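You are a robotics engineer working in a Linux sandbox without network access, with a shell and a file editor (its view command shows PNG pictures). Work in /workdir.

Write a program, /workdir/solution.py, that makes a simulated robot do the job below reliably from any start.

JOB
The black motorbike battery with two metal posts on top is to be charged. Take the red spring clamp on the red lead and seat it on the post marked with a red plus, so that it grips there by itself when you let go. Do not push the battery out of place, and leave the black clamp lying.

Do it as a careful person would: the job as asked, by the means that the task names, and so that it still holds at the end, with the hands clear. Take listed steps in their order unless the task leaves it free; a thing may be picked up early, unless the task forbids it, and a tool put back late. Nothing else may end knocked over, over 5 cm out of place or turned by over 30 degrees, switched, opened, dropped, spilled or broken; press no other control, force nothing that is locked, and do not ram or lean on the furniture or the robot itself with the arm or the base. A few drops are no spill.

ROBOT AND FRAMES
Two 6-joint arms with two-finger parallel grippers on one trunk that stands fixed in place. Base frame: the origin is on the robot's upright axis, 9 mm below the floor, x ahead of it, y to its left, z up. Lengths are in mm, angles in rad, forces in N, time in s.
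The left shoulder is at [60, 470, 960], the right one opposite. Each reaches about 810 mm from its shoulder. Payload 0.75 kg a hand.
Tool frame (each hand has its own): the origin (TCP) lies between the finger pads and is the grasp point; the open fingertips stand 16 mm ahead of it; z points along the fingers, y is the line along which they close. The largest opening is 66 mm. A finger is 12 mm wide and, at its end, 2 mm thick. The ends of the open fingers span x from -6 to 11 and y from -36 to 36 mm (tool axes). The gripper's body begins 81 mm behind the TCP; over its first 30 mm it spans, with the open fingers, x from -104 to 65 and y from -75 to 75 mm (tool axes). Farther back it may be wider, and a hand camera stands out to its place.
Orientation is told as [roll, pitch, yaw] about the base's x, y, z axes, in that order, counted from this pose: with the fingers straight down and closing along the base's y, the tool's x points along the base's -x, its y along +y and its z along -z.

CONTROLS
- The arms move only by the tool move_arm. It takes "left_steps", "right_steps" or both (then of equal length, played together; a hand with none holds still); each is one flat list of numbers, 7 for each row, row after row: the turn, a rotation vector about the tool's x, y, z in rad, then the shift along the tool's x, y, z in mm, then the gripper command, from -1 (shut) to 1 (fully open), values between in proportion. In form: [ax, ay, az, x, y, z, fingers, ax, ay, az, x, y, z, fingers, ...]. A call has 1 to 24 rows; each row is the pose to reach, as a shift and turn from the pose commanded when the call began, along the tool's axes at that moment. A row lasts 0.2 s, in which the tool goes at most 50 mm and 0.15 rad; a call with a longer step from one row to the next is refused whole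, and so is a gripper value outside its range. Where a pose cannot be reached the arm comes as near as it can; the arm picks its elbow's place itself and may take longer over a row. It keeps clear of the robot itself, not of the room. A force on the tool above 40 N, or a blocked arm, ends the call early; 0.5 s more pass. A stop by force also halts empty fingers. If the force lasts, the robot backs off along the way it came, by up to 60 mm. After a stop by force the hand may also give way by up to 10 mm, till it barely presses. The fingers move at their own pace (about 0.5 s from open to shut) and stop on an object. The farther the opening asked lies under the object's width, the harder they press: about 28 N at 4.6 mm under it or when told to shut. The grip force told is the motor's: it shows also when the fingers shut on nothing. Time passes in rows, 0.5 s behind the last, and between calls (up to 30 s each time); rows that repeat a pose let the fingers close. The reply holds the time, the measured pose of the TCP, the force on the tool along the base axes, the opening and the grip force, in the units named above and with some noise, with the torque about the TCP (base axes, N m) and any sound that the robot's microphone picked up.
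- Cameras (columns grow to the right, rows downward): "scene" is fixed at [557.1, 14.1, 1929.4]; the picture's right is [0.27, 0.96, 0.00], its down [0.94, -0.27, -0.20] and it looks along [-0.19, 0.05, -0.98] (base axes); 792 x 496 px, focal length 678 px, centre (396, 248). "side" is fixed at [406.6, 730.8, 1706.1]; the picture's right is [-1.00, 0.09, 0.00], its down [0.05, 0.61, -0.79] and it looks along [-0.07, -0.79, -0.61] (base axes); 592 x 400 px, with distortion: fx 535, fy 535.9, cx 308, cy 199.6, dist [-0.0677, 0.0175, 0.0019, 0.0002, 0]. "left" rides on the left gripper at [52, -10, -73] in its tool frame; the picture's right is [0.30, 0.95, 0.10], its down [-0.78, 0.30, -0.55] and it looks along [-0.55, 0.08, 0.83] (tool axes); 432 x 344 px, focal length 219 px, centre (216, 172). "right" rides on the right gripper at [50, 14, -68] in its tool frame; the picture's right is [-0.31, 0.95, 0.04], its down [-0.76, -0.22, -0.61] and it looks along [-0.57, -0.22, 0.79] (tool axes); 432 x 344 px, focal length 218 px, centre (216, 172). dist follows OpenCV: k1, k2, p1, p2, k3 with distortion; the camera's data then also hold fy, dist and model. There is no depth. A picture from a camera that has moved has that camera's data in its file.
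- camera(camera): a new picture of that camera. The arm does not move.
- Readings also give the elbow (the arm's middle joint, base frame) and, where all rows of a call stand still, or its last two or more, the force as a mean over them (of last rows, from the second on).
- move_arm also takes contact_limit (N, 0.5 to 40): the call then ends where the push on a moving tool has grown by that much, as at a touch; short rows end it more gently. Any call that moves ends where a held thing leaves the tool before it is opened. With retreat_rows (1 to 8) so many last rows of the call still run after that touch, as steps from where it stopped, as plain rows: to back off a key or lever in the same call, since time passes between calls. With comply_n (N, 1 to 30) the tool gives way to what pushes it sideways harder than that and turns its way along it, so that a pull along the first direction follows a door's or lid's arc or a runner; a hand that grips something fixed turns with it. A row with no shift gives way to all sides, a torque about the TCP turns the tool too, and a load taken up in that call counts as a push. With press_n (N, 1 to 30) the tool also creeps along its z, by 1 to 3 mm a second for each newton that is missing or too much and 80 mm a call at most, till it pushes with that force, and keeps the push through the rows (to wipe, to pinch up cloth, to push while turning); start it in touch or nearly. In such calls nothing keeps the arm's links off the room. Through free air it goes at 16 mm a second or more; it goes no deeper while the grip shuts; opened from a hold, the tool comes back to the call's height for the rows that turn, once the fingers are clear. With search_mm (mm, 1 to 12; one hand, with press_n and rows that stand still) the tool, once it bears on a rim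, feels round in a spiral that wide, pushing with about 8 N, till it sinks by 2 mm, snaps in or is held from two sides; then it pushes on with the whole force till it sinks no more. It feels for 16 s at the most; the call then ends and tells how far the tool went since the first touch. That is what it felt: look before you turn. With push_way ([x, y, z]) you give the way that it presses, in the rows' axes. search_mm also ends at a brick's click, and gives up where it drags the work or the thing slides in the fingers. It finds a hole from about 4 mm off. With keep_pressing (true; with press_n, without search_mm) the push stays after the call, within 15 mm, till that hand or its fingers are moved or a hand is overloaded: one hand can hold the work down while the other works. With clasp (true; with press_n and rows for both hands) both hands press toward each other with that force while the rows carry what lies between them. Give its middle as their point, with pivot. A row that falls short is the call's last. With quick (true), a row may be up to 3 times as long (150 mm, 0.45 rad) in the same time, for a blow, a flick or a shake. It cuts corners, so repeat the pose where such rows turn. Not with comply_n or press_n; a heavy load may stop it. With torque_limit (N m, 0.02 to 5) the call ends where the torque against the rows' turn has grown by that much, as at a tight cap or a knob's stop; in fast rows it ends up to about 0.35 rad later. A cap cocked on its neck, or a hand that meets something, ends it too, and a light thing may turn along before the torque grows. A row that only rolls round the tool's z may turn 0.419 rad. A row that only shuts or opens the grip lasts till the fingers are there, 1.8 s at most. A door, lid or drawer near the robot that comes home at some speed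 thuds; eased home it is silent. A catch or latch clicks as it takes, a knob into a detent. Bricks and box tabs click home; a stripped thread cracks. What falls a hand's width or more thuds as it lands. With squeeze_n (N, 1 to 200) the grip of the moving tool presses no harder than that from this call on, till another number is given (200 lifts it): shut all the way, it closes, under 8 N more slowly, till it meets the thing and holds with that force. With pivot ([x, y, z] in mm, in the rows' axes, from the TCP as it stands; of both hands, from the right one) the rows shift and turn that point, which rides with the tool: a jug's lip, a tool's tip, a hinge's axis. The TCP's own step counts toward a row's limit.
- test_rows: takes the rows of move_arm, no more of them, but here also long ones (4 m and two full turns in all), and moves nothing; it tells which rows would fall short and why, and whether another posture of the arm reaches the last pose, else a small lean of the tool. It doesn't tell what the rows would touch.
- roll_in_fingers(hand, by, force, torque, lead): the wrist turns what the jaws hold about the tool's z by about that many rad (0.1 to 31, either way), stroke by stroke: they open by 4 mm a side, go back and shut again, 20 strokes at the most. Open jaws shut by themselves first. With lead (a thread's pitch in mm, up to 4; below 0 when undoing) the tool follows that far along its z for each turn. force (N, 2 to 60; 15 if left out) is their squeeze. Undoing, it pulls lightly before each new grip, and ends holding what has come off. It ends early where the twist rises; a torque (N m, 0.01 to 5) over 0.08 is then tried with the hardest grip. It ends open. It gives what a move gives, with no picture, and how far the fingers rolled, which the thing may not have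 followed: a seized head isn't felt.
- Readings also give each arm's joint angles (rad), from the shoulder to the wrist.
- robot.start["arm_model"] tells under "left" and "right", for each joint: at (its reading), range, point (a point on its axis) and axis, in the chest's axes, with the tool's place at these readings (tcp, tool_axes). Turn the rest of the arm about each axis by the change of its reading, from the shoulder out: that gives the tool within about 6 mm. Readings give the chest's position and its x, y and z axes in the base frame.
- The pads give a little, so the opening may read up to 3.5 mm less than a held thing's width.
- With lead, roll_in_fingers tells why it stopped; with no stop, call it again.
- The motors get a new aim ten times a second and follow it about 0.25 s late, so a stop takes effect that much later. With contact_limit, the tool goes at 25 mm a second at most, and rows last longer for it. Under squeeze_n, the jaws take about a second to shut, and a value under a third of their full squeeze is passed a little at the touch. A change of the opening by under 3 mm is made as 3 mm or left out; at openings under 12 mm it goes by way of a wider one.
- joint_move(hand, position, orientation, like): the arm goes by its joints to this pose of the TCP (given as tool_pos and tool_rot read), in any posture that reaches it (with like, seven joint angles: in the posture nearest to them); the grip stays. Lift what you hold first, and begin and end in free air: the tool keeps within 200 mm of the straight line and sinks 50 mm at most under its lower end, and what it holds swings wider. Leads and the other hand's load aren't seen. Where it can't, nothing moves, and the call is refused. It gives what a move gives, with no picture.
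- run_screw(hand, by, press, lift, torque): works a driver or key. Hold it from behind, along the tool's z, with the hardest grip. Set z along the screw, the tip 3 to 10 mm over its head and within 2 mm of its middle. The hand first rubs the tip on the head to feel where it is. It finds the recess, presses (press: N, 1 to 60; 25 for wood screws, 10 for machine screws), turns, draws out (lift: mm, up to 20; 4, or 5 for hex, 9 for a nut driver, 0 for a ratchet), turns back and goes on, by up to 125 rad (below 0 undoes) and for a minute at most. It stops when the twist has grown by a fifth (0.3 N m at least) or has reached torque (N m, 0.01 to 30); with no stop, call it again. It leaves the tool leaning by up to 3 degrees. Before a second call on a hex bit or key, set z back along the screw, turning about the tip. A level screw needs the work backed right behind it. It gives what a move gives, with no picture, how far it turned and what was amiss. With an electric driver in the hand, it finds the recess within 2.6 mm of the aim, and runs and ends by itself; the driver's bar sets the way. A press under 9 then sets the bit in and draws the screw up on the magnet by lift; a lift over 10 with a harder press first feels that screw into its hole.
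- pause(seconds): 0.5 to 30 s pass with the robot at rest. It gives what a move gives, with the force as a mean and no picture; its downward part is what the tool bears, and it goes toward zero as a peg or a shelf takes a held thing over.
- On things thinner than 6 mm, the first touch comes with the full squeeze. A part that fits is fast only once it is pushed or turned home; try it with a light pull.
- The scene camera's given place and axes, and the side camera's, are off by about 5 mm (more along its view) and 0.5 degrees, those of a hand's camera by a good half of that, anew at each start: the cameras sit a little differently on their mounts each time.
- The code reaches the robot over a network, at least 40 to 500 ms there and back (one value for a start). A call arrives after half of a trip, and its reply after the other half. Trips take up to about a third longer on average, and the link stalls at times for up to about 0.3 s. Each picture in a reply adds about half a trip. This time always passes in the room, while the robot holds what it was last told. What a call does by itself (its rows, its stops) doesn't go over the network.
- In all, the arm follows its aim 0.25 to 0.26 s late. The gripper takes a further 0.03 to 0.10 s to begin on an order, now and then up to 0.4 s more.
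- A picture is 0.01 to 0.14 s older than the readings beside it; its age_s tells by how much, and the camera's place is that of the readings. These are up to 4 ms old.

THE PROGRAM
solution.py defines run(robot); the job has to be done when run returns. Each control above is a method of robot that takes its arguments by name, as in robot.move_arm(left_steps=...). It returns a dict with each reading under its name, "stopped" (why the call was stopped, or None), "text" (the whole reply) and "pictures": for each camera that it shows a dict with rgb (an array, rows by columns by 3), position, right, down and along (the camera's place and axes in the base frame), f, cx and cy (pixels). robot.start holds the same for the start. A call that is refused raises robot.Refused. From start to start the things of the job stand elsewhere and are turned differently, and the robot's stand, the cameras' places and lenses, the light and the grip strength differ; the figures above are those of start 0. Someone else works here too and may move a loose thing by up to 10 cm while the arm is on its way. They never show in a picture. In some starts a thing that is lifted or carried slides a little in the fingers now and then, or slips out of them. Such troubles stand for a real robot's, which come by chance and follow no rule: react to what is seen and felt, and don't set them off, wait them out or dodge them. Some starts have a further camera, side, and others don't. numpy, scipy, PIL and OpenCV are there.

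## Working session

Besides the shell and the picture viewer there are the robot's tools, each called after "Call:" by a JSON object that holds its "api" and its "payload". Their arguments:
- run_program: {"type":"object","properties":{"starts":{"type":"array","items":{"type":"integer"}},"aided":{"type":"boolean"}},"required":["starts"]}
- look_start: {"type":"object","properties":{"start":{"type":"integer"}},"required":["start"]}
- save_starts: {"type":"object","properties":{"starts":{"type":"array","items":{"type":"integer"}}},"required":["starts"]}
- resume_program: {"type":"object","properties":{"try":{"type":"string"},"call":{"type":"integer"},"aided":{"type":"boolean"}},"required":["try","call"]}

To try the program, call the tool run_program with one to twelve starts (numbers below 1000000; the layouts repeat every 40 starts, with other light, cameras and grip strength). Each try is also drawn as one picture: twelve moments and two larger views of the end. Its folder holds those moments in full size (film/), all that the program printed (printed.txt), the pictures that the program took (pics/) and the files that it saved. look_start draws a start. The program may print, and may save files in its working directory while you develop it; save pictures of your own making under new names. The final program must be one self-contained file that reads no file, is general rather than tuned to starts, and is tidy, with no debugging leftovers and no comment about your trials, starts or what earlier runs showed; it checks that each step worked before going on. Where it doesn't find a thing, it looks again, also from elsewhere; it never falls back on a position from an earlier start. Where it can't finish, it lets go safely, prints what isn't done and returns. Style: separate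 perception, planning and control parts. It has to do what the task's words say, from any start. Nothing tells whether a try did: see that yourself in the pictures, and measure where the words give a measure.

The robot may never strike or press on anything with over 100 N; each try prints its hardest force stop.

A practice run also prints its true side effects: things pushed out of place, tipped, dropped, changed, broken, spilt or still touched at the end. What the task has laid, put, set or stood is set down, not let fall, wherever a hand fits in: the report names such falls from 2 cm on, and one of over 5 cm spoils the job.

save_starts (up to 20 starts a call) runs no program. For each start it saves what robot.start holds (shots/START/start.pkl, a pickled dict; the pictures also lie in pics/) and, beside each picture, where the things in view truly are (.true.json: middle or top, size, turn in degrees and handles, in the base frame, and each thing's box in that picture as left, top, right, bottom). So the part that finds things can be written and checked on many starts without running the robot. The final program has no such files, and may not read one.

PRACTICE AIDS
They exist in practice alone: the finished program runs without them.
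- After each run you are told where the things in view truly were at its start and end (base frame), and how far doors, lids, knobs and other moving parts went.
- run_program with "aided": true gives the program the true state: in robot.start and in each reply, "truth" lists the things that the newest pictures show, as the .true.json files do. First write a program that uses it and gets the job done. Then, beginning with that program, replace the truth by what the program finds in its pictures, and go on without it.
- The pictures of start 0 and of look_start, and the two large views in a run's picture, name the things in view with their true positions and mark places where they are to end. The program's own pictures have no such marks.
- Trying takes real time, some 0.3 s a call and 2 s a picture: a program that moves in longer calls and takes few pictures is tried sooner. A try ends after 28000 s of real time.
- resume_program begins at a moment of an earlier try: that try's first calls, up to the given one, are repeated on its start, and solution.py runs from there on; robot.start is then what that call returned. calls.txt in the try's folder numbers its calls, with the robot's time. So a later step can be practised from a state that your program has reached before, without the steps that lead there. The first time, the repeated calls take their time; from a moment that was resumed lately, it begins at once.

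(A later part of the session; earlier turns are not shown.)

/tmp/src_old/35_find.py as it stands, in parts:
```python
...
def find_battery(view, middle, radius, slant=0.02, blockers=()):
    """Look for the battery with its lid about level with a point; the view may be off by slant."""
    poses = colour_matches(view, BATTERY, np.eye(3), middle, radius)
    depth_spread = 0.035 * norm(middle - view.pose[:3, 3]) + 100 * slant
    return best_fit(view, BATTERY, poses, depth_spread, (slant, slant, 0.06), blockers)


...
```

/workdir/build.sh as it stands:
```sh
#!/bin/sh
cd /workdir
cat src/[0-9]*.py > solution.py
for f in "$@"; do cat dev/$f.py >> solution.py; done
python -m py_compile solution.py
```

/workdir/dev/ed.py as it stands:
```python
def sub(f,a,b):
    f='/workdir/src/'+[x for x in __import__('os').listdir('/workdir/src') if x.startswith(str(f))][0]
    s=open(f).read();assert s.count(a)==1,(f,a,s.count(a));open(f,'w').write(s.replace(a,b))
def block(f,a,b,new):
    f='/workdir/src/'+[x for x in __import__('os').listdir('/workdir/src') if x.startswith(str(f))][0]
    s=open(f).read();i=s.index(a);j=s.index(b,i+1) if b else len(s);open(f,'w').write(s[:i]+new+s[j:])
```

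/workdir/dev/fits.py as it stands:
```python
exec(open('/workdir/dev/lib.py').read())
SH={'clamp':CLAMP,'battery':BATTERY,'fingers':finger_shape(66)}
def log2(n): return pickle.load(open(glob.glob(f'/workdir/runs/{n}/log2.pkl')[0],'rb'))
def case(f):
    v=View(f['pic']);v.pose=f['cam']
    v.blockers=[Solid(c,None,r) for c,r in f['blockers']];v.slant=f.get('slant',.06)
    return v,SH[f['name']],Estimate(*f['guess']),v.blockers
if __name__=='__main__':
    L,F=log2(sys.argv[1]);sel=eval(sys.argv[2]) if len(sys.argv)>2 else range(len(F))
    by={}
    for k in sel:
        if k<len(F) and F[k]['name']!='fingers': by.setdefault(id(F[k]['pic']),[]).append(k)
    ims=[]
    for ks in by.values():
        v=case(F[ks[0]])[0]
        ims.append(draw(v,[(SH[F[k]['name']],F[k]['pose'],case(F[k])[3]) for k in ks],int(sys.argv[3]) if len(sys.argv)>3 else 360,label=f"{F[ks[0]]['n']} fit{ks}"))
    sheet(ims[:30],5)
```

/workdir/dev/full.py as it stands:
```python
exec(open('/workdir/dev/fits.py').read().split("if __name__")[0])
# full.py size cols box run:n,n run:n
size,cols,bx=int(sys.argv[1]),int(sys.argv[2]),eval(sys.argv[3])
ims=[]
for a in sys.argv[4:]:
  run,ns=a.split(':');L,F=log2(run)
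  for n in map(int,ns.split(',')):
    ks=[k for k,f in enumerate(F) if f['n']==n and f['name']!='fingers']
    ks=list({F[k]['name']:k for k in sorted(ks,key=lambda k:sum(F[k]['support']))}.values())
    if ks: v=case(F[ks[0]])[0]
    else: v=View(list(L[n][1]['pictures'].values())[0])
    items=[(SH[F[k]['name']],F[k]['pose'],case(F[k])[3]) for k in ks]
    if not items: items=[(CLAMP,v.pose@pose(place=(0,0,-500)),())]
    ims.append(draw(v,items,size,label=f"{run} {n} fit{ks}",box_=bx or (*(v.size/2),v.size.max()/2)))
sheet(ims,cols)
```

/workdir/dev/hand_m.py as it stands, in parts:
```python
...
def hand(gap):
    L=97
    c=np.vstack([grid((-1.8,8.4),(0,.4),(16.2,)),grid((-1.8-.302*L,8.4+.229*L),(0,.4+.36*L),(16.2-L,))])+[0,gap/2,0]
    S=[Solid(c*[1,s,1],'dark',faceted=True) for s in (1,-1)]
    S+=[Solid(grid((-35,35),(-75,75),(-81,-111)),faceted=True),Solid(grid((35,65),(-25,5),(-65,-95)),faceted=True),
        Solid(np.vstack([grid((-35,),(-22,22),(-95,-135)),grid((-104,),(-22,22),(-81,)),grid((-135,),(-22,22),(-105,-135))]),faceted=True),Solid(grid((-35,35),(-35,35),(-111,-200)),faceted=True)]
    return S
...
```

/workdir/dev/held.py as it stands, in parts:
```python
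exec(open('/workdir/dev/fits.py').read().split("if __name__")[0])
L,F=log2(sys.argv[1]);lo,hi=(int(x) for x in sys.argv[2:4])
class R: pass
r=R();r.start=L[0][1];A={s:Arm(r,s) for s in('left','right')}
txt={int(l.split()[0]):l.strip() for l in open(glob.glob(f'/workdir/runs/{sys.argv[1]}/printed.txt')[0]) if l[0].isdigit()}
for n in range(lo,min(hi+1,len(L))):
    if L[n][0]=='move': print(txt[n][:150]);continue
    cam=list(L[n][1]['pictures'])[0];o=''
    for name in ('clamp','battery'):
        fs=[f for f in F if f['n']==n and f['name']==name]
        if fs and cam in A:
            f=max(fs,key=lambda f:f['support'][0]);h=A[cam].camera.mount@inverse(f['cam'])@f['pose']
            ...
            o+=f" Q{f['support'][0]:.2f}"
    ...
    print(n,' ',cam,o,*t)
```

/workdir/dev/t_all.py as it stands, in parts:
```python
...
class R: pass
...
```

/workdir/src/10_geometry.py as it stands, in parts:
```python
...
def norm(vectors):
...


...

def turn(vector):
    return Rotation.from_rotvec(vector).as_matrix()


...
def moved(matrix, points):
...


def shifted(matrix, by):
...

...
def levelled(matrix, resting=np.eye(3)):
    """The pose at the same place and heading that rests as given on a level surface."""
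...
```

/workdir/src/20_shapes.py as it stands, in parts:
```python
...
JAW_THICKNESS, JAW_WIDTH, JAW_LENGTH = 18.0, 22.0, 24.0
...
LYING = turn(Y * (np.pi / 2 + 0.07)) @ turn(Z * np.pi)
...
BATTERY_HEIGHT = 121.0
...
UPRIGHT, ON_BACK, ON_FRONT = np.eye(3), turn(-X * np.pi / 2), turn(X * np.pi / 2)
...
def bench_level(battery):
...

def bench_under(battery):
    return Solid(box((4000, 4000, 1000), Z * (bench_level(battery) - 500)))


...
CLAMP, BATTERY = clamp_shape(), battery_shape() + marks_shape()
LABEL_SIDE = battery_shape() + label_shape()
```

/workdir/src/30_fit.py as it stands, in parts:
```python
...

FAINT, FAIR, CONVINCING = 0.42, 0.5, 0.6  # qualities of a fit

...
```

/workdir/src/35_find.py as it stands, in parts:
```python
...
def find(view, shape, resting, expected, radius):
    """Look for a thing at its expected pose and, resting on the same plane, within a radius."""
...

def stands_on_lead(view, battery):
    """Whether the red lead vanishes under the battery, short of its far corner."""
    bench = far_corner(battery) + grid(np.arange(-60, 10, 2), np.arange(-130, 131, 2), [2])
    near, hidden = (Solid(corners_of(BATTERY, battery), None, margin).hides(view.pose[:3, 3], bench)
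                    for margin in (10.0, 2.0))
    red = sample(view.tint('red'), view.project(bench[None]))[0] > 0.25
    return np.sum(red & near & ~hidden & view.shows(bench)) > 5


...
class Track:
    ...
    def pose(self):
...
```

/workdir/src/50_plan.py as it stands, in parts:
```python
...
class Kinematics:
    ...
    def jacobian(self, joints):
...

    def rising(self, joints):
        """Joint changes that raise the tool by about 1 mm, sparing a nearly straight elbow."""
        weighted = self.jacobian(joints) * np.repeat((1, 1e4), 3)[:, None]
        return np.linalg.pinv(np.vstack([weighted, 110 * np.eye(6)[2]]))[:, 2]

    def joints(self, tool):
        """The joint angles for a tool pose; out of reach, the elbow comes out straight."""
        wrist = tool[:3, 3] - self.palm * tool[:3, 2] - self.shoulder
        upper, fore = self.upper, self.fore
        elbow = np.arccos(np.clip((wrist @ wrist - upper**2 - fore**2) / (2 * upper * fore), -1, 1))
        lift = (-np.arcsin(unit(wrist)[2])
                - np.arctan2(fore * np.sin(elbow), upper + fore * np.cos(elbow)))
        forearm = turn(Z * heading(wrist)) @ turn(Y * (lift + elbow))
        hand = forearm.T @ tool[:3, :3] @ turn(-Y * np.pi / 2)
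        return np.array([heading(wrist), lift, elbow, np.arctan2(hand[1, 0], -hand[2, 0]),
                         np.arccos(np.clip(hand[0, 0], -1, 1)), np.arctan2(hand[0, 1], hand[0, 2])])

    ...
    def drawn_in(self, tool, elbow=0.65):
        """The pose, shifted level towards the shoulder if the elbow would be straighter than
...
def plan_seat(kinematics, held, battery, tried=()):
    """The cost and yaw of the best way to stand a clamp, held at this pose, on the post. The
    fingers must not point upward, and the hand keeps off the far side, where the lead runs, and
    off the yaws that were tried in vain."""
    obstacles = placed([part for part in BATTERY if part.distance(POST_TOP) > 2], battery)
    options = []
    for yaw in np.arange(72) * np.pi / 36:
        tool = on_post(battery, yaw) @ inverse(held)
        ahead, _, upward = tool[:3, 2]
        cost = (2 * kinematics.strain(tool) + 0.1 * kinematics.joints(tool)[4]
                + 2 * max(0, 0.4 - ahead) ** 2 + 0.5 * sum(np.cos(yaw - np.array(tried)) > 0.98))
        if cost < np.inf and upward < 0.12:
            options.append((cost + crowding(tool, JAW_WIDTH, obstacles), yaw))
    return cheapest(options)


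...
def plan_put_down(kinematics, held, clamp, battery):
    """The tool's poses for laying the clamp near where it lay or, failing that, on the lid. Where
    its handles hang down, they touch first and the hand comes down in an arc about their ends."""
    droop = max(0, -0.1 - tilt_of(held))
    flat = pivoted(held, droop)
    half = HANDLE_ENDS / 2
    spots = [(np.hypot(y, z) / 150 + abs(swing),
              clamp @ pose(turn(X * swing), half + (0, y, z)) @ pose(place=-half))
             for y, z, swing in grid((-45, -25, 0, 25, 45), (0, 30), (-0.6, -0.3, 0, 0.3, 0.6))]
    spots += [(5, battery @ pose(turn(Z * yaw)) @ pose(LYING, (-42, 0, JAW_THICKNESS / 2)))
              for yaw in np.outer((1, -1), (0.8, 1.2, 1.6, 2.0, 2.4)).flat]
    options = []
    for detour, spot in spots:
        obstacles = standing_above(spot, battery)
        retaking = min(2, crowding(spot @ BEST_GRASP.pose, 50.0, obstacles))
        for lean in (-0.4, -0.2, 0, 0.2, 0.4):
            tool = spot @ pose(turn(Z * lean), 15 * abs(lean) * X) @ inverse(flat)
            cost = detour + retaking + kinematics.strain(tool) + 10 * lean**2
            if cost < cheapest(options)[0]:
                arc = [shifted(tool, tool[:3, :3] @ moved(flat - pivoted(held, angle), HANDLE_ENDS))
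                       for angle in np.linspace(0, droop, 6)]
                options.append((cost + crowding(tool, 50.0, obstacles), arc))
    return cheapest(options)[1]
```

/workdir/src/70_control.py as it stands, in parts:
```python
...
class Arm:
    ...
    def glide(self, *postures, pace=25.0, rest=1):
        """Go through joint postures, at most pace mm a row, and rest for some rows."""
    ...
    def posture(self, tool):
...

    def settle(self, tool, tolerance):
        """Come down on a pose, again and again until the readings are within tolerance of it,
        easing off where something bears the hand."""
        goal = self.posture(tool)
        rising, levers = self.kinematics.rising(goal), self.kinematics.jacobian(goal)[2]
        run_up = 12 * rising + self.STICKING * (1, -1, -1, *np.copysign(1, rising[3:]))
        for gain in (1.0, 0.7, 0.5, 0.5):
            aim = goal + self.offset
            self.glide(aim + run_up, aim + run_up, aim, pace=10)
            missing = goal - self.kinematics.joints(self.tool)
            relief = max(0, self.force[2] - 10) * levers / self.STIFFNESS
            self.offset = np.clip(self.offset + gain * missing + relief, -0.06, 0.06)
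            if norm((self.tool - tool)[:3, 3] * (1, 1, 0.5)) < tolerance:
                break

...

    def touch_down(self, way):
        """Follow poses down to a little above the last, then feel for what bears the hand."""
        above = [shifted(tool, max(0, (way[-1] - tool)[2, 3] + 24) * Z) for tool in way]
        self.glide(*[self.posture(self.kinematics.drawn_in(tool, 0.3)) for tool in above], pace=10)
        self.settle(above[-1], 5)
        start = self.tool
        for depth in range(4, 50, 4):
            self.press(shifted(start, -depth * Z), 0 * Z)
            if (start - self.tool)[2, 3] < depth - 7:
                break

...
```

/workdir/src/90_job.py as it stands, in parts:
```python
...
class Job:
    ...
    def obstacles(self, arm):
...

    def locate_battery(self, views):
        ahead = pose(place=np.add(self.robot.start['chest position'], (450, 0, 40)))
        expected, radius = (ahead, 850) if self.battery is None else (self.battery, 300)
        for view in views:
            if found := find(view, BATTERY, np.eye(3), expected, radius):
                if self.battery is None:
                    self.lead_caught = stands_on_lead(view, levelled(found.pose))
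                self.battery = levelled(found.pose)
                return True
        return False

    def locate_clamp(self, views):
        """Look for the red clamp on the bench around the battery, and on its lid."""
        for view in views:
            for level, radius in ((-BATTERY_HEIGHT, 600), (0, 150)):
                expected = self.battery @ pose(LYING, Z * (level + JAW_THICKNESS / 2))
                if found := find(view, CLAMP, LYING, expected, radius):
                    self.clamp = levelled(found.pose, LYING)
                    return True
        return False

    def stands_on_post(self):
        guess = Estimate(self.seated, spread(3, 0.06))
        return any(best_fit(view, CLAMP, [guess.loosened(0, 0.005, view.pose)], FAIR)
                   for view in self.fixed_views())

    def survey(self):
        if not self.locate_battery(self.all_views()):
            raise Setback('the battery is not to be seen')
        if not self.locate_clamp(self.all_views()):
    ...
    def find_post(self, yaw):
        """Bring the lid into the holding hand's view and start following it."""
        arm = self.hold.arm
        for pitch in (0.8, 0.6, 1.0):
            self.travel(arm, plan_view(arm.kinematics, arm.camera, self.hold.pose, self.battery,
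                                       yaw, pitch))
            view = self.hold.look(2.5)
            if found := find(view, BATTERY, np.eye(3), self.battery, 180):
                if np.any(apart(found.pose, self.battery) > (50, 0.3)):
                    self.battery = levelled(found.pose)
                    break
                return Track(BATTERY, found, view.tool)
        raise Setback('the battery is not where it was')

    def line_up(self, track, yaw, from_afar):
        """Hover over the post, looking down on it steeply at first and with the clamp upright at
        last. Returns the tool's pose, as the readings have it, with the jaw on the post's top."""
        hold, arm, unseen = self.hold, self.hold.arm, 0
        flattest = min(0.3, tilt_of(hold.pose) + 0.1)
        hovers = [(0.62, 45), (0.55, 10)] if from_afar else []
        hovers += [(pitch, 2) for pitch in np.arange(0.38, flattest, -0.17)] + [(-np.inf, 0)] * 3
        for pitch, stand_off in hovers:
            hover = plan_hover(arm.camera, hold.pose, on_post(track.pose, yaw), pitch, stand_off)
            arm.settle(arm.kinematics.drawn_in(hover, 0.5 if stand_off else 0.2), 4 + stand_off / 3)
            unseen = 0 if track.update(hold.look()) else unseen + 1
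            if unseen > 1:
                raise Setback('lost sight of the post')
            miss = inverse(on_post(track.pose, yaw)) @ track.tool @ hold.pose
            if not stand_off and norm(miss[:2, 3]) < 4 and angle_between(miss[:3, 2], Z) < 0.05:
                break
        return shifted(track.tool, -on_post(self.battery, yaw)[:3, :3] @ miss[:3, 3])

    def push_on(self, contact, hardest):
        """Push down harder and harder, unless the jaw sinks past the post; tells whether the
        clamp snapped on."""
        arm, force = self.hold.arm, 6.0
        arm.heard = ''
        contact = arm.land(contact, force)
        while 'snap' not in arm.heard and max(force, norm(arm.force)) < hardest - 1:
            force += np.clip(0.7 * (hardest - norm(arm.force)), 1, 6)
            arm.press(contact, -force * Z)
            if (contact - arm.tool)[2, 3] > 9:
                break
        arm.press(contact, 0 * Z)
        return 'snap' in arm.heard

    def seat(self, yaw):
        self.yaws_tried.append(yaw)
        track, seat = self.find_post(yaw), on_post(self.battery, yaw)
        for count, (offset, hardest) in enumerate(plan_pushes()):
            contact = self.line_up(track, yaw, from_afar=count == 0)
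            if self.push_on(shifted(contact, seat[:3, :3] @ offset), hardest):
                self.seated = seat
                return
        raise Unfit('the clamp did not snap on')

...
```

```bash
cd /workdir && export OMP_NUM_THREADS=1 OPENBLAS_NUM_THREADS=1; python - <<'E'
exec(open('dev/ed.py').read())
sub(20,"def bench_under(battery):",'''def top_middle(battery):
    middle = moved(battery, -Z * BATTERY_HEIGHT / 2)
    return middle + Z * (middle[2] - bench_level(battery))


def bench_under(battery):''')
sub(30,"FAINT, FAIR, CONVINCING = 0.42, 0.5, 0.6 ","FAINT, FAIR, CONVINCING, CLEAR = 0.42, 0.5, 0.6, 0.78 ")
sub(35,"def stands_on_lead(",'''def find_battery(view, expected, radius):
    """Look for the battery on the same face as expected. One that lies has to show clearly."""
    resting = expected[:3, :3]
    found = find(view, LABEL_SIDE if resting[2, 1] < -0.5 else BATTERY, resting, expected, radius)
    return found if found and (resting[2, 2] > 0.5 or found.quality > CLEAR) else None


def stands_on_lead(''')
block(50,"    def rising(","    def joints(",'''    def rising(self, joints, up):
        """Joint changes that move the tool about 1 mm that way, sparing a nearly straight elbow."""
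        weighted = self.jacobian(joints) * np.repeat((1, 1e4), 3)[:, None]
        return np.linalg.pinv(np.vstack([weighted, 110 * np.eye(6)[2]]))[:, :3] @ up

''')
sub(50,"""> 2], battery)
    options = []""","""> 2], battery)
    obstacles.append(bench_under(battery))
    options = []""")
sub(50,"""    spots += [(5, battery @ pose(turn(Z * yaw)) @ pose(LYING, (-42, 0, JAW_THICKNESS / 2)))""","""    top = pose(levelled(battery)[:3, :3], top_middle(battery))
    spots += [(5, top @ pose(turn(Z * yaw)) @ pose(LYING, (-42, 0, JAW_THICKNESS / 2)))""")
sub(50,"""near where it lay or, failing that, on the lid. Where
""","""near where it lay, or else on the battery. Where
""")
block(70,"    def settle(","    def touch_down",'''    def settle(self, tool, tolerance, up=Z):
        """Come down on a pose, again and again until the readings are within tolerance of it,
        easing off where something bears the hand. Any direction may serve as up."""
        goal = self.posture(tool)
        rising, levers = self.kinematics.rising(goal, up), up @ self.kinematics.jacobian(goal)[:3]
        usual = up[2] * np.array([1, -1, -1, 0, 0, 0])
        run_up = 12 * rising + np.copysign(self.STICKING, rising + usual)
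        for gain in (1.0, 0.7, 0.5, 0.5):
            aim = goal + self.offset
            self.glide(aim + run_up, aim + run_up, aim, pace=10)
            missing = goal - self.kinematics.joints(self.tool)
            relief = max(0, self.force @ up - 10) * levers / self.STIFFNESS
            self.offset = np.clip(self.offset + gain * missing + relief, -0.06, 0.06)
            miss = (self.tool - tool)[:3, 3]
            if norm(miss + across(miss, up)) / 2 < tolerance:
                break

    def press(self, tool, force):
        """From settled just above a pose, bear on what is there with about this force."""
        goal = self.posture(tool)
        give = force @ self.kinematics.jacobian(goal)[:3] / self.STIFFNESS
        self.glide(goal + self.offset + give, pace=4, rest=3)

    def land(self, tool, force, up):
        """Come down lightly on what lies at a pose, and again while the readings show the tool to
        have landed beside it. Returns the pose last aimed at."""
        aim, beside = tool, np.zeros(3)
        for _ in range(3):
            aim = shifted(aim, -0.7 * beside)
            self.settle(shifted(aim, 5 * up), 1.2, up)
            self.press(aim, -force * up)
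            beside = across((self.tool - tool)[:3, 3], up)
            if norm(beside) < 0.9 or 'snap' in self.heard:
                break
        return aim

''')
sub(10,"def turn(vector):",'''def across(vector, direction):
    return vector - (vector @ direction) * direction


def turn(vector):''')
block(90,"    def locate_battery(","    def stands_on_post",'''    def locate_battery(self, views):
        """Look for the battery near where it was or, at first, standing or lying anywhere."""
        poses, radius = [self.battery], 300
        if self.battery is None:
            ahead, radius = np.add(self.robot.start['chest position'], (450, 0, -80)), 850
            poses = [pose(resting, ahead - Z * bench_level(pose(resting)))
                     for resting in (UPRIGHT, ON_BACK, ON_FRONT)]
        for view in views:
            for expected in poses:
                if found := find_battery(view, expected, radius):
                    battery = levelled(found.pose, expected[:3, :3])
                    if self.battery is None:
                        self.lead_caught = stands_on_lead(view, battery)
                    self.battery = battery
                    return True
        return False

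    def locate_clamp(self, views):
        """Look for the red clamp on the bench around the battery, and on top of it."""
        x, y, top = top_middle(self.battery)
        for view in views:
            for level, radius in ((bench_level(self.battery), 600), (top, 150)):
                expected = pose(LYING, (x, y, level + JAW_THICKNESS / 2))
                if found := find(view, CLAMP, LYING, expected, radius):
                    self.clamp = levelled(found.pose, LYING)
                    return True
        return False

''')
sub(90,"find(view, BATTERY, np.eye(3), self.battery, 180)","find(view, BATTERY, UPRIGHT, self.battery, 180)")
sub(90,"""                    self.battery = levelled(found.pose)
                    break""","""                    self.battery = levelled(found.pose, self.battery[:3, :3])
                    break""")
sub(90,"""            arm.settle(arm.kinematics.drawn_in(hover, 0.5 if stand_off else 0.2), 4 + stand_off / 3)
""","""            hover = arm.kinematics.drawn_in(hover, 0.5 if stand_off else 0.2)
            arm.settle(hover, 4 + stand_off / 3, self.battery[:3, 2])
""")
block(90,"    def push_on(","    def seat(",'''    def push_on(self, contact, hardest):
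        """Push along the post harder and harder, unless the jaw sinks past it; tells whether the
        clamp snapped on."""
        arm, up, force = self.hold.arm, self.battery[:3, 2], 6.0
        arm.heard = ''
        contact = arm.land(contact, force, up)
        while 'snap' not in arm.heard and max(force, norm(arm.force)) < hardest - 1:
            force += np.clip(0.7 * (hardest - norm(arm.force)), 1, 6)
            arm.press(contact, -force * up)
            if (contact - arm.tool)[:3, 3] @ up > 9:
                break
        arm.press(contact, 0 * up)
        return 'snap' in arm.heard

''')
E
grep -n "across" src/*.py | cut -c1-140; ./build.sh tail; cd dev; python t_all.py "[31]" "[0]" v
```

```text
src/10_geometry.py:34:def across(vector, direction):
src/20_shapes.py:5:# Clamp frame: origin on the jaw's end face, z towards the handles, y across them, x up as it lies.
src/30_fit.py:138:        """How strongly colour changes across the outline (..., point, rgb) look like its edge."""
src/30_fit.py:145:        across = self.pixels + offsets[:, None, None] * self.normals
src/30_fit.py:146:        profile = sum(sample(view.rgb, across + k * self.tangents) for k in (-1, 0, 1)) / 3
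src/30_fit.py:187:            across, along = (sample(soft, pixels + blur * way) - sample(soft, pixels - blur * way)
src/30_fit.py:189:            contrast = outline.contrast(across)
src/35_find.py:108:    across = np.sign(held[1, 1]) * Y
src/35_find.py:109:    where = pose(np.array([np.cross(across, along), across, along]).T, held[:3, 3] * (1, 0, 1))
src/50_plan.py:138:    """A pinch across the clamp's jaw or handles. The fingers come from the clamp's x side, point
src/70_control.py:92:            if norm(miss + across(miss, up)) / 2 < tolerance:
src/70_control.py:109:            beside = across((self.tool - tool)[:3, 3], up)
31+0 lJ t0.30 l-0.4 e1.50 in-19 s0.2
```

```bash
cd /workdir && sed -i 's/across(/sideways(/' src/10_geometry.py src/70_control.py && ./build.sh tail one && cat dev/one.py dev/touch.py
```

```text
Job.ATTEMPTS = 2

_land = Arm.land
def land(arm, contact, force):
    aim = _land(arm, contact, force); keep = arm.readings
    r = arm.robot.camera(camera=arm.side)
    T = {t['name']: t for t in r.get('truth', []) if t['centre'][2] > 915}
    if 'charging clamp' in T and 'motorbike battery' in T:
        c, b = T['charging clamp'], T['motorbike battery']
        d = np.subtract(c['centre'], b['centre']) - turn(Z * np.radians(b['yaw'])) @ X * 53.8
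        R = turn(Z * heading(-arm.tool[:3, 2]))
        print(f"TOUCH {arm.side[0]} true {(R.T @ d)[:2].round(1)} drift {(R.T @ (arm.tool - contact)[:3, 3]).round(1)} tilts {c['tilt']},{b['tilt']}")
    return aim
Arm.land = land
```

Call:
{"api": "run_program", "payload": {"starts": [31,71], "aided": true}}

```text
start 31: the program ran to its end; ended at 195 s after 102 calls; force stops 1, the hardest at 47 N; side effects: none; picture: runs/046_start31/film.png
truly, at the start (base frame, mm): charging clamp middle [389.0, 149.0, 888.0], turned -80.0 degrees; motorbike battery middle [403.0, 43.0, 924.0], turned 91.0 degrees; charging clamp middle [383.0, 257.0, 888.0], turned -87.0 degrees; clean spark plug middle [466.0, -511.0, 890.0], turned 14.0 degrees; black charging lead middle [500.0, 337.0, 884.0]; sooty spark plug middle [542.0, -527.0, 890.0], turned -33.0 degrees; battery pack middle [441.0, -241.0, 907.0], turned -83.0 degrees; red charging lead middle [572.0, 105.0, 884.0]; battery pack middle [566.0, -243.0, 907.0], turned -78.0 degrees; battery charger switch middle [663.0, 189.0, 938.0], turned to 0.0 degrees (shut 0.0, open 90.0); charger mode dial middle [667.0, 116.0, 966.0], turned to 0.0 degrees (shut 0.0, open 90.0)
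truly, at the end (base frame, mm): charging clamp middle [411.0, 191.0, 888.0], turned -53.0 degrees; motorbike battery middle [434.0, 38.0, 924.0], turned 80.0 degrees; charging clamp middle [382.0, 258.0, 888.0], turned -86.0 degrees; red charging lead middle [548.0, 157.0, 885.0]; black charging lead middle [500.0, 339.0, 884.0]; battery charger switch middle [663.0, 189.0, 938.0], turned to 0.0 degrees (shut 0.0, open 90.0); charger mode dial middle [667.0, 116.0, 966.0], turned to 0.0 degrees (shut 0.0, open 90.0); electrics bench first drawer middle [561.0, 97.0, 762.0], slid to 0.0 (shut 0.0, open 440.0); clean spark plug middle [466.0, -511.0, 890.0], turned 14.0 degrees; sooty spark plug middle [542.0, -527.0, 890.0], turned -33.0 degrees; battery pack middle [441.0, -241.0, 907.0], turned -83.0 degrees; electrics bench second drawer middle [559.0, 97.0, 656.0], slid to 0.0 (shut 0.0, open 440.0); battery pack middle [566.0, -243.0, 907.0], turned -78.0 degrees
truly, parts that move: battery charger switch turns from 0 (shut) to 90 (open) degrees: 0 at the start, 0 to 0 on the way, 0 at the end; charger mode dial turns from 0 (shut) to 90 (open) degrees: 0 at the start, 0 to 0 on the way, 0 at the end; electrics bench first drawer slides from 0 (shut) to 440 (open) mm: 0 at the start, 0 to 0 on the way, 0 at the end; electrics bench second drawer slides from 0 (shut) to 440 (open) mm: 0 at the start, 0 to 0 on the way, 0 at the end; tool pack charger switch turns from 0 (shut) to 90 (open) degrees: 0 at the start, 0 to 0 on the way, 0 at the end; electrics bench third drawer slides from 0 (shut) to 440 (open) mm: 56 at the start, 56 to 56 on the way, 56 at the end

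start 71: the program ran to its end; ended at 129 s after 59 calls; force stops 1, the hardest at 62 N; side effects: none; picture: runs/046_start71/film.png
truly, at the start (base frame, mm): charging clamp middle [389.0, 149.0, 888.0], turned -80.0 degrees; motorbike battery middle [403.0, 43.0, 924.0], turned 91.0 degrees; charging clamp middle [383.0, 257.0, 888.0], turned -87.0 degrees; battery pack middle [441.0, -241.0, 907.0], turned -83.0 degrees; black charging lead middle [500.0, 337.0, 884.0]; red charging lead middle [572.0, 105.0, 884.0]; battery pack middle [566.0, -243.0, 907.0], turned -78.0 degrees; charger mode dial middle [667.0, 116.0, 966.0], turned to 0.0 degrees (shut 0.0, open 90.0); battery charger switch middle [663.0, 189.0, 938.0], turned to 0.0 degrees (shut 0.0, open 90.0)
truly, at the end (base frame, mm): charging clamp middle [249.0, 178.0, 532.0], turned -128.0 degrees; motorbike battery middle [413.0, 42.0, 924.0], turned 87.0 degrees; charging clamp middle [383.0, 257.0, 888.0], turned -87.0 degrees; red charging lead middle [394.0, 181.0, 813.0]; black charging lead middle [500.0, 337.0, 884.0]; clean spark plug middle [466.0, -511.0, 890.0], turned 14.0 degrees; sooty spark plug middle [542.0, -527.0, 890.0], turned -33.0 degrees; battery pack middle [441.0, -241.0, 907.0], turned -83.0 degrees; electrics bench first drawer middle [561.0, 97.0, 762.0], slid to 0.0 (shut 0.0, open 440.0); battery charger switch middle [663.0, 189.0, 938.0], turned to 0.0 degrees (shut 0.0, open 90.0)
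truly, parts that move: charger mode dial turns from 0 (shut) to 90 (open) degrees: 0 at the start, 0 to 0 on the way, 0 at the end; battery charger switch turns from 0 (shut) to 90 (open) degrees: 0 at the start, 0 to 0 on the way, 0 at the end; electrics bench first drawer slides from 0 (shut) to 440 (open) mm: 0 at the start, 0 to 0 on the way, 0 at the end; electrics bench second drawer slides from 0 (shut) to 440 (open) mm: 0 at the start, 0 to 0 on the way, -0 at the end; tool pack charger switch turns from 0 (shut) to 90 (open) degrees: 0 at the start, 0 to 0 on the way, 0 at the end; electrics bench third drawer slides from 0 (shut) to 440 (open) mm: 56 at the start, 56 to 56 on the way, 56 at the end
```

```bash
cd /workdir && export OMP_NUM_THREADS=1 OPENBLAS_NUM_THREADS=1; grep -v -E "^ +fit|^ *$" runs/046_start31/printed.txt | cut -c1-150 | head -78; echo; python dev/held.py 046_start71 8 46; grep Setback runs/046_start71/printed.txt
```

```text
1 l park>travel 4.1 [323.0, 472.0, 1208.5] e,w 1.35 1.663 F [9.65, -1.03, 11.93] gap 66.0  
2 cam scene ([403.0, 43.0, 924.0], 91.0, 90)
3 cam scene ([403.0, 43.0, 924.0], 91.0, 90)
4 l approach>travel 14.0 [365.8, 147.2, 1034.5] e,w 1.2 1.51 F [-14.52, 10.32, -5.25] gap 66.0  
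5 cam left ([403.0, 43.0, 924.0], 91.0, 90)
6 cam scene ([403.0, 43.0, 924.0], 91.0, 90)
7 l pick_up>take_hold>set_opening 17.0 [366.1, 146.6, 1034.5] e,w 1.19 1.51 F [-14.87, 9.78, -5.43] gap 42.0  
8 l take_hold>settle 19.4 [363.9, 141.8, 979.4] e,w 1.43 1.222 F [-0.5, 3.0, 8.7] gap 42.0  
9 cam left ([403.0, 43.0, 924.0], 91.0, 90)
10 l take_hold>settle 21.5 [365.7, 140.4, 977.1] e,w 1.51 1.115 F [1.5, 0.9, 3.9] gap 42.0 stopped in row 7 (left hand): the force on the tool passed 
Setback: the left arm: stopped in row 7 (left hand): the force on the tool passed its limit at 47 N (the readings are from after the stop); the comman
11 l recover>let_go>set_opening 22.9 [365.7, 140.5, 977.1] e,w 1.51 1.115 F [1.03, 0.27, 2.98] gap 42.0  
12 l recover>let_go 25.5 [374.5, 177.3, 1041.8] e,w 1.39 1.353 F [-1.4, -1.7, -9.8] gap 42.0  
13 l run>recover>set_opening 27.0 [374.7, 177.4, 1042.9] e,w 1.38 1.354 F [-1.39, -0.6, -9.27] gap 66.0  
14 l park>travel 31.4 [319.8, 469.6, 1208.4] e,w 1.36 1.667 F [5.02, -1.06, -0.7] gap 66.0  
15 cam scene ([404.0, 40.0, 924.0], 91.0, 90)
16 cam scene ([404.0, 40.0, 924.0], 91.0, 90)
17 l approach>travel 38.9 [366.6, 141.4, 1039.7] e,w 1.03 1.67 F [-16.4, 11.51, -7.35] gap 66.0  
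18 cam left ([404.0, 40.0, 924.0], 91.0, 90)
19 cam scene ([404.0, 40.0, 924.0], 91.0, 90)
20 l pick_up>take_hold>set_opening 42.0 [367.3, 140.9, 1039.4] e,w 1.03 1.672 F [-17.36, 11.81, -7.97] gap 42.0  
21 l take_hold>settle 44.6 [361.5, 138.8, 969.7] e,w 1.31 1.379 F [3.5, 1.7, 8.3] gap 41.6  
22 cam left ([404.0, 40.0, 924.0], 91.0, 90)
23 l take_hold>settle 46.7 [361.9, 141.6, 929.8] e,w 1.39 1.278 F [3.1, 2.3, 8.8] gap 41.6  
24 cam left ([404.0, 40.0, 924.0], 91.0, 90)
25 l take_hold>settle 49.1 [360.7, 141.3, 906.7] e,w 1.42 1.244 F [4.6, 1.8, 11.6] gap 42.0  
26 cam left ([404.0, 40.0, 924.0], 91.0, 90)
27 l take_hold>settle 52.1 [361.7, 142.1, 907.1] e,w 1.42 1.236 F [-2.8, 4.6, 6.4] gap 42.0  
28 cam left ([404.0, 40.0, 924.0], 91.0, 90)
29 l pick_up>take_hold>set_opening 53.9 [361.2, 141.0, 905.1] e,w 1.42 1.236 F [4.43, -1.37, 7.15] gap 20.8  
30 l pick_up>lift 55.2 [356.3, 144.4, 909.6] e,w 1.41 1.285 F [-2.7, 1.4, -10.4] gap 20.8  
31 cam left ([404.0, 40.0, 924.0], 91.0, 90)
32 l pick_up>lift 57.4 [350.4, 148.5, 1051.8] e,w 1.4 1.297 F [4.0, -2.3, -7.9] gap 20.8  
33 cam scene ([381.0, 153.0, 1042.0], -83.0, 81) ([404.0, 40.0, 924.0], 91.0, 90)
34 cam left ([381.0, 153.0, 1042.0], -83.0, 81) ([404.0, 40.0, 924.0], 91.0, 90)
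35 l find_post>travel 64.7 [297.3, 154.0, 983.2] e,w 1.7 1.054 F [8.0, -14.3, 0.8] gap 20.8  
36 l find_post>travel 68.4 [252.0, 103.2, 980.8] e,w 1.88 0.915 F [-0.5, -2.7, 6.9] gap 20.8  
37 cam left ([238.0, 95.0, 962.0], 90.0, 118) ([404.0, 40.0, 924.0], 91.0, 90)
38 l line_up>settle 71.7 [279.4, 121.4, 952.3] e,w 1.91 0.681 F [-6.9, 12.7, -0.9] gap 20.8  
39 cam left ([260.0, 117.0, 936.0], 92.0, 104) ([404.0, 40.0, 924.0], 91.0, 90)
40 l line_up>settle 74.0 [295.1, 97.7, 939.8] e,w 1.85 0.579 F [-8.2, 12.3, -1.2] gap 20.8  
41 cam left ([275.0, 94.0, 924.0], 91.0, 101) ([404.0, 40.0, 924.0], 91.0, 90)
42 l line_up>settle 76.6 [293.9, 94.2, 936.6] e,w 1.8 0.576 F [-7.7, 12.6, -1.2] gap 20.8  
43 cam left ([269.0, 93.0, 923.0], 91.0, 92) ([404.0, 40.0, 924.0], 91.0, 90)
44 l line_up>settle 79.1 [295.2, 90.7, 938.7] e,w 1.78 0.588 F [-6.0, 10.2, 1.4] gap 20.8  
45 cam left ([270.0, 90.0, 925.0], 91.0, 90) ([404.0, 40.0, 924.0], 91.0, 90)
46 l land>settle 81.4 [311.9, 94.5, 937.0] e,w 1.76 0.576 F [-8.5, 12.2, -1.3] gap 20.8  
47 l land>settle 83.6 [312.9, 92.5, 936.4] e,w 1.75 0.588 F [-7.8, 11.5, -1.8] gap 20.8  
48 l land>press 85.5 [317.7, 92.2, 937.7] e,w 1.74 0.585 F [-16.44, 15.39, -1.48] gap 20.8  
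49 l push_on>press 87.1 [322.3, 93.3, 937.8] e,w 1.73 0.583 F [-14.78, 13.26, -1.2] gap 20.8  
50 l push_on>press 88.7 [328.3, 95.8, 938.0] e,w 1.73 0.578 F [-15.2, 13.03, -3.78] gap 20.8  
51 l push_on>press 91.0 [320.8, 90.7, 937.8] e,w 1.73 0.579 F [-2.08, 6.02, -0.87] gap 20.8  
52 l line_up>settle 93.6 [296.4, 93.6, 938.5] e,w 1.8 0.574 F [-8.5, 11.4, -0.5] gap 20.8  
53 cam left ([272.0, 92.0, 923.0], 91.0, 94) ([413.0, 39.0, 924.0], 88.0, 90)
54 l line_up>settle 97.3 [294.7, 91.5, 936.5] e,w 1.77 0.597 F [-8.7, 12.2, -0.8] gap 20.8  
55 cam left ([268.0, 91.0, 922.0], 91.0, 90) ([413.0, 39.0, 924.0], 88.0, 90)
56 l line_up>settle 99.6 [306.0, 95.7, 939.0] e,w 1.77 0.586 F [-8.8, 12.1, -3.3] gap 20.8  
57 cam left ([279.0, 96.0, 925.0], 88.0, 90) ([413.0, 39.0, 924.0], 88.0, 90)
58 l land>settle 101.9 [326.9, 97.0, 936.5] e,w 1.73 0.59 F [-9.7, 11.4, -3.2] gap 20.8  
59 l land>press 103.9 [331.8, 96.4, 938.1] e,w 1.72 0.583 F [-16.39, 13.04, 2.49] gap 20.8  
60 l land>settle 106.2 [325.9, 96.5, 934.6] e,w 1.74 0.574 F [-8.8, 12.4, -3.0] gap 20.8  
61 l land>press 108.2 [333.9, 98.3, 934.5] e,w 1.73 0.576 F [-15.95, 14.13, -1.55] gap 20.8  
62 l land>settle 110.6 [325.0, 96.7, 933.8] e,w 1.74 0.579 F [-9.2, 12.8, -2.6] gap 20.8  
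63 l land>settle 112.7 [327.7, 95.3, 935.1] e,w 1.73 0.583 F [-9.9, 11.2, -2.3] gap 20.8  
64 l land>press 114.7 [334.7, 96.0, 936.1] e,w 1.71 0.585 F [-12.51, 10.23, 0.4] gap 20.8  
65 l push_on>press 116.4 [341.5, 98.7, 937.5] e,w 1.71 0.576 F [-12.73, 9.04, -0.94] gap 20.8  
66 l push_on>press 118.6 [339.1, 98.3, 937.7] e,w 1.71 0.588 F [-2.94, 10.05, 3.24] gap 20.8  
67 l line_up>settle 121.2 [308.7, 99.4, 938.1] e,w 1.79 0.557 F [-7.5, 11.1, -0.4] gap 20.8  
68 cam left ([283.0, 99.0, 922.0], 88.0, 94) ([421.0, 38.0, 924.0], 85.0, 90)
69 l line_up>settle 124.8 [308.5, 96.2, 939.5] e,w 1.76 0.585 F [-8.8, 12.1, -3.3] gap 20.8  
70 cam left ([281.0, 96.0, 925.0], 88.0, 91) ([421.0, 38.0, 924.0], 85.0, 90)
71 l line_up>settle 127.2 [318.4, 100.6, 938.2] e,w 1.76 0.585 F [-10.0, 10.8, -3.6] gap 20.8  
72 cam left ([290.0, 102.0, 923.0], 86.0, 90) ([421.0, 38.0, 924.0], 85.0, 90)
73 l land>settle 129.5 [337.4, 100.9, 941.8] e,w 1.71 0.607 F [-11.2, 12.9, -2.8] gap 20.8  
74 l land>settle 131.7 [335.5, 97.7, 938.0] e,w 1.7 0.609 F [-10.5, 11.6, -3.5] gap 20.8  
75 l land>settle 133.8 [336.1, 98.4, 939.0] e,w 1.71 0.602 F [-9.9, 11.9, -3.6] gap 20.8  
76 l land>settle 136.0 [336.5, 98.7, 940.3] e,w 1.7 0.604 F [-10.4, 10.3, -3.5] gap 20.8  
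77 l land>press 137.9 [344.1, 99.4, 939.3] e,w 1.69 0.611 F [-14.01, 10.71, -1.68] gap 20.8  

8 l pick_up>take_hold>set_opening 24.2 [368.7, 158.3, 1048.5] e,w 1.18 1.55 F [-11.33, 8.16, -4.34] gap 41.9
9 l take_hold>settle 26.9 [363.3, 144.9, 982.5] e,w 1.44 1.234 F [3.0, -1.4, 7.2] gap 41.9
10   left   tilt 0.32 pad [85.9  0.8 10.1] Q0.81
11 l take_hold>settle 29.6 [361.4, 145.3, 929.4] e,w 1.55 1.08 F [4.2, -1.1, 6.7] gap 41.9
12   left   tilt 0.30 pad [32.9 -1.5  7.7] Q0.79
13 l take_hold>settle 32.3 [363.2, 146.0, 910.1] e,w 1.58 1.033 F [7.9, -0.5, 15.5] gap 41.9
14   left   tilt 0.29 pad [13.2 -2.9  9.3] Q0.75
15 l take_hold>settle 35.7 [362.3, 143.9, 909.7] e,w 1.57 1.037 F [-3.5, 2.4, 5.7] gap 41.9
16 l take_hold>settle 38.4 [363.6, 146.7, 909.6] e,w 1.56 1.049 F [5.7, 1.0, 13.3] gap 42.2
17 l take_hold>settle 41.3 [362.6, 145.0, 909.6] e,w 1.57 1.042 F [5.6, -0.6, 10.4] gap 41.9
18 l take_hold>settle 44.0 [363.7, 146.5, 909.7] e,w 1.57 1.042 F [8.2, -0.7, 13.3] gap 41.9
19   left   tilt 0.30 pad [13.  -3.  10.1] Q0.76
20 l take_hold>settle 47.3 [362.3, 144.0, 910.1] e,w 1.57 1.04 F [2.1, 0.6, 7.6] gap 41.9
21 l take_hold>settle 50.0 [363.6, 146.2, 909.5] e,w 1.57 1.044 F [7.0, -0.6, 16.7] gap 41.9
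22 l take_hold>settle 53.0 [363.0, 143.7, 913.5] e,w 1.57 1.035 F [3.3, 0.2, 7.7] gap 41.9
23 l take_hold>settle 55.7 [361.8, 144.2, 909.8] e,w 1.57 1.037 F [2.7, 0.8, 10.0] gap 42.2
24   left   tilt 0.29 pad [13.2 -1.   8. ] Q0.75
25 l pick_up>take_hold>set_opening 57.8 [361.8, 143.6, 909.4] e,w 1.57 1.037 F [1.9, 1.4, 9.43] gap 23.6
26 l pick_up>lift 59.3 [357.2, 146.8, 914.6] e,w 1.55 1.093 F [-4.7, 3.0, -8.3] gap 21.4
27   left   tilt 0.36 pad [11.5 -0.1  7.9] Q0.81
28 l pick_up>lift 61.9 [351.7, 151.0, 1055.2] e,w 1.55 1.093 F [9.7, -4.8, -1.5] gap 21.1
29   scene  ([385.0, 149.0, 1039.0], 79)
30   left   tilt 0.32 pad [12.2  0.1  7.9] Q0.74 ([385.0, 149.0, 1039.0], 79)
31 l find_post>travel 69.8 [280.5, 156.8, 1011.9] e,w 1.79 0.981 F [7.3, -14.0, 2.4] gap 21.1
32 l find_post>travel 73.7 [245.1, 111.3, 982.2] e,w 1.91 0.923 F [0.5, 3.3, 2.2] gap 21.1
33   left   tilt 0.31 pad [11.8 -0.2  7.6] Q0.84  post [  4.9  -7.4 102.5] Q0.86 ([237.0, 100.0, 956.0], 120)
34 l line_up>settle 77.2 [273.7, 122.2, 963.1] e,w 1.9 0.709 F [-6.6, 12.8, -1.6] gap 21.1
35   left   tilt 0.31 pad [12.1 -0.1  7.5] Q0.87  post [18.3 14.5 65.9] Q0.89 ([257.0, 115.0, 937.0], 106)
36 l line_up>settle 79.8 [286.1, 103.2, 947.8] e,w 1.86 0.611 F [-7.1, 12.5, -0.6] gap 21.1
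37   left   tilt 0.31 pad [12.  -0.1  7.6] Q0.81  post [22.8  0.5 39.6] Q0.89 ([268.0, 97.0, 922.0], 103)
38 l line_up>settle 82.8 [284.5, 99.3, 945.1] e,w 1.8 0.63 F [-6.8, 11.3, -0.6] gap 21.1
39   left   tilt 0.31 pad [12.  -0.2  7.5] Q0.77  post [34.9 -0.6 31.5] Q0.87 ([260.0, 96.0, 922.0], 94)
40 l line_up>settle 85.7 [284.7, 98.8, 946.3] e,w 1.78 0.648 F [-8.0, 12.3, -1.0] gap 21.1
41   left   tilt 0.30 pad [11.8 -0.2  7.3] Q0.78  post [36.5 -1.  30.9] Q0.87 ([259.0, 95.0, 924.0], 91)
42 l land>settle 88.4 [311.6, 98.2, 946.4] e,w 1.73 0.642 F [-8.6, 12.3, -1.4] gap 21.1
43 l land>press 90.5 [317.4, 98.6, 945.9] e,w 1.72 0.654 F [-14.51, 12.1, -1.15] gap 21.1
44 l push_on>press 92.4 [324.0, 100.9, 946.1] e,w 1.71 0.649 F [-15.49, 13.87, -2.7] gap 21.1
45 l push_on>press 94.1 [330.4, 103.5, 946.1] e,w 1.71 0.642 F [-15.93, 13.37, -3.25] gap 21.1
46 l push_on>press 96.7 [320.9, 97.5, 945.9] e,w 1.71 0.648 F [-0.2, 2.44, -0.31] gap 21.1
Setback: lost sight of the post.
Setback: the left arm: stopped in row 24 (left hand): the force on the tool passed its limit at 62 N (the readings are from after the stop); the commanded pose is now the measured one.
```

View /workdir/runs/046_start31/film.png

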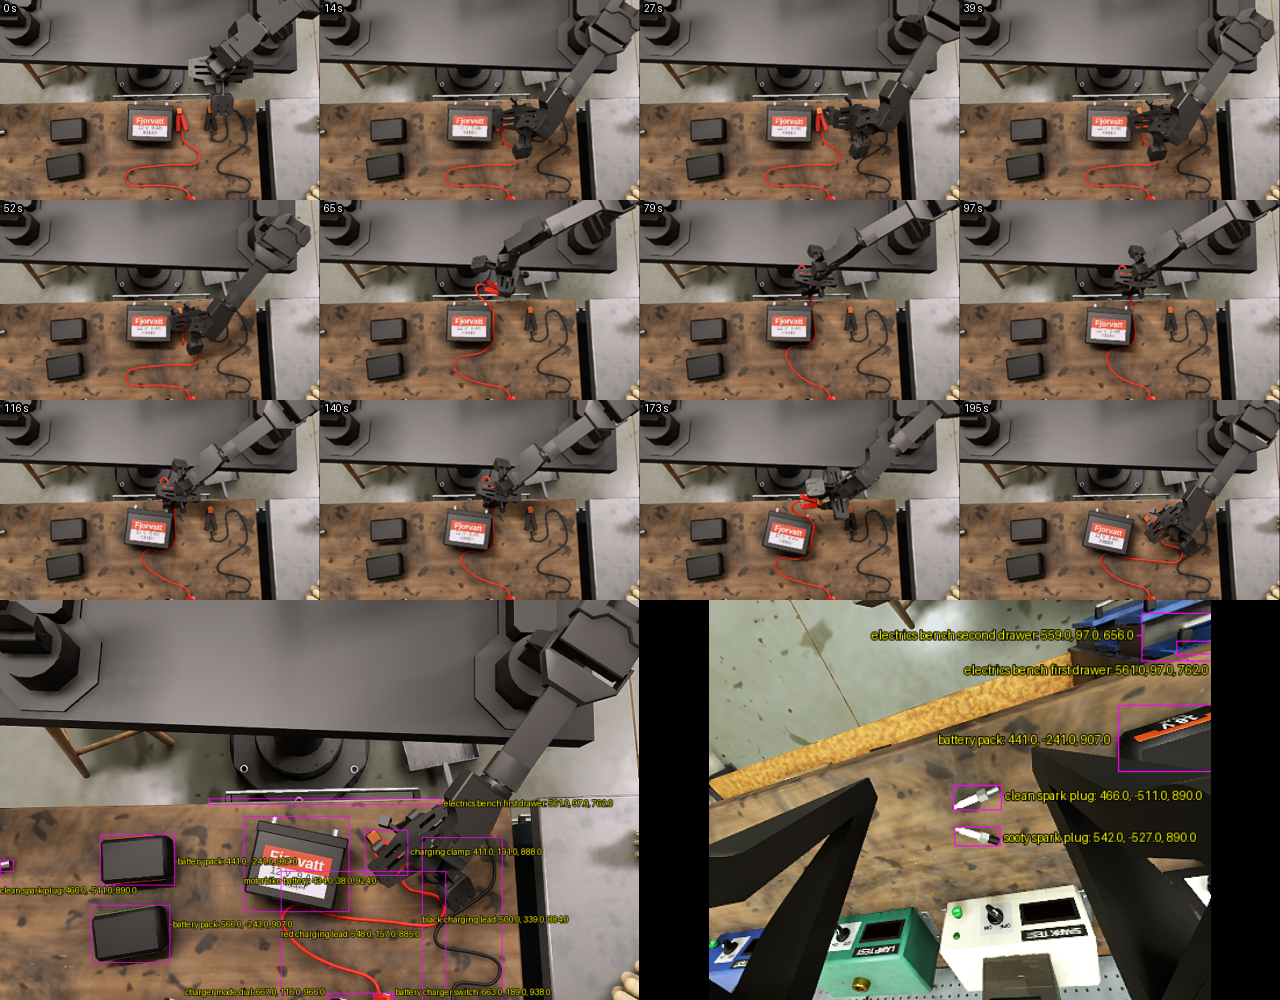

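```bash
cd /workdir && export OMP_NUM_THREADS=1 OPENBLAS_NUM_THREADS=1; python dev/held.py 046_start71 46 60; python dev/full.py 400 3 None 046_start71:41,48,50,52,54,56
```

```text
46 l push_on>press 96.7 [320.9, 97.5, 945.9] e,w 1.71 0.648 F [-0.2, 2.44, -0.31] gap 21.1
47 l line_up>settle 99.6 [288.5, 99.5, 946.4] e,w 1.79 0.634 F [-7.7, 12.5, -3.2] gap 21.1
48   left   tilt 0.31 pad [11.7 -0.2  7.4] Q0.77  post [34.9 -3.  32.2] Q0.18 ([264.0, 96.0, 923.0], 94)
49 l line_up>settle 103.7 [284.2, 99.6, 945.2] e,w 1.79 0.639 F [-8.1, 11.4, -0.8] gap 21.1
50   left   tilt 0.32 pad [12.3 -0.2  7.4] Q0.80  post [44.1 -2.7 29.7] Q0.16 ([258.0, 96.0, 923.0], 91)
51   scene  ([258.0, 96.0, 923.0], 91)
52   left   tilt 0.32 pad [12.5 -0.2  7.3] Q0.79 ([258.0, 96.0, 923.0], 91)
53 l find_post>travel 113.9 [289.4, 159.8, 1028.3] e,w 2.37 0.812 F [2.4, -1.5, 7.7] gap 20.8
54 l find_post>travel 115.8 [262.1, 143.5, 944.9] e,w 2.44 0.833 F [-0.4, 1.2, 5.7] gap 20.8
55   left   tilt 0.12 pad [14.1 -0.1  5.2] Q0.86  post [ 32.8 -18.   89.4] Q0.90 ([248.0, 103.0, 935.0], 108)
56 l line_up>settle 122.6 [285.6, 292.5, 878.7] e,w 2.42 0.801 F [-1.2, 4.6, -5.6] gap 0.0 stopped in row 24 (left hand): the force on the tool passed
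57 l recover>let_go>set_opening 124.7 [285.6, 290.4, 879.8] e,w 2.42 0.806 F [-2.75, 3.76, -6.78] gap 42.2
58 l recover>let_go 127.6 [235.7, 286.0, 946.1] e,w 2.36 1.108 F [2.5, -0.9, -11.8] gap 42.2
59 l run>recover>set_opening 129.2 [235.8, 286.1, 947.0] e,w 2.36 1.11 F [0.91, -2.05, -9.58] gap 66.0Traceback (most recent call last):
  File "/workdir/dev/full.py", line 11, in <module>
    else: v=View(list(L[n][1]['pictures'].values())[0])
                 ~~~~~~~~~~~~~~~~~~~~~~~~~~~~~~~~~~^^^
IndexError: list index out of range
```

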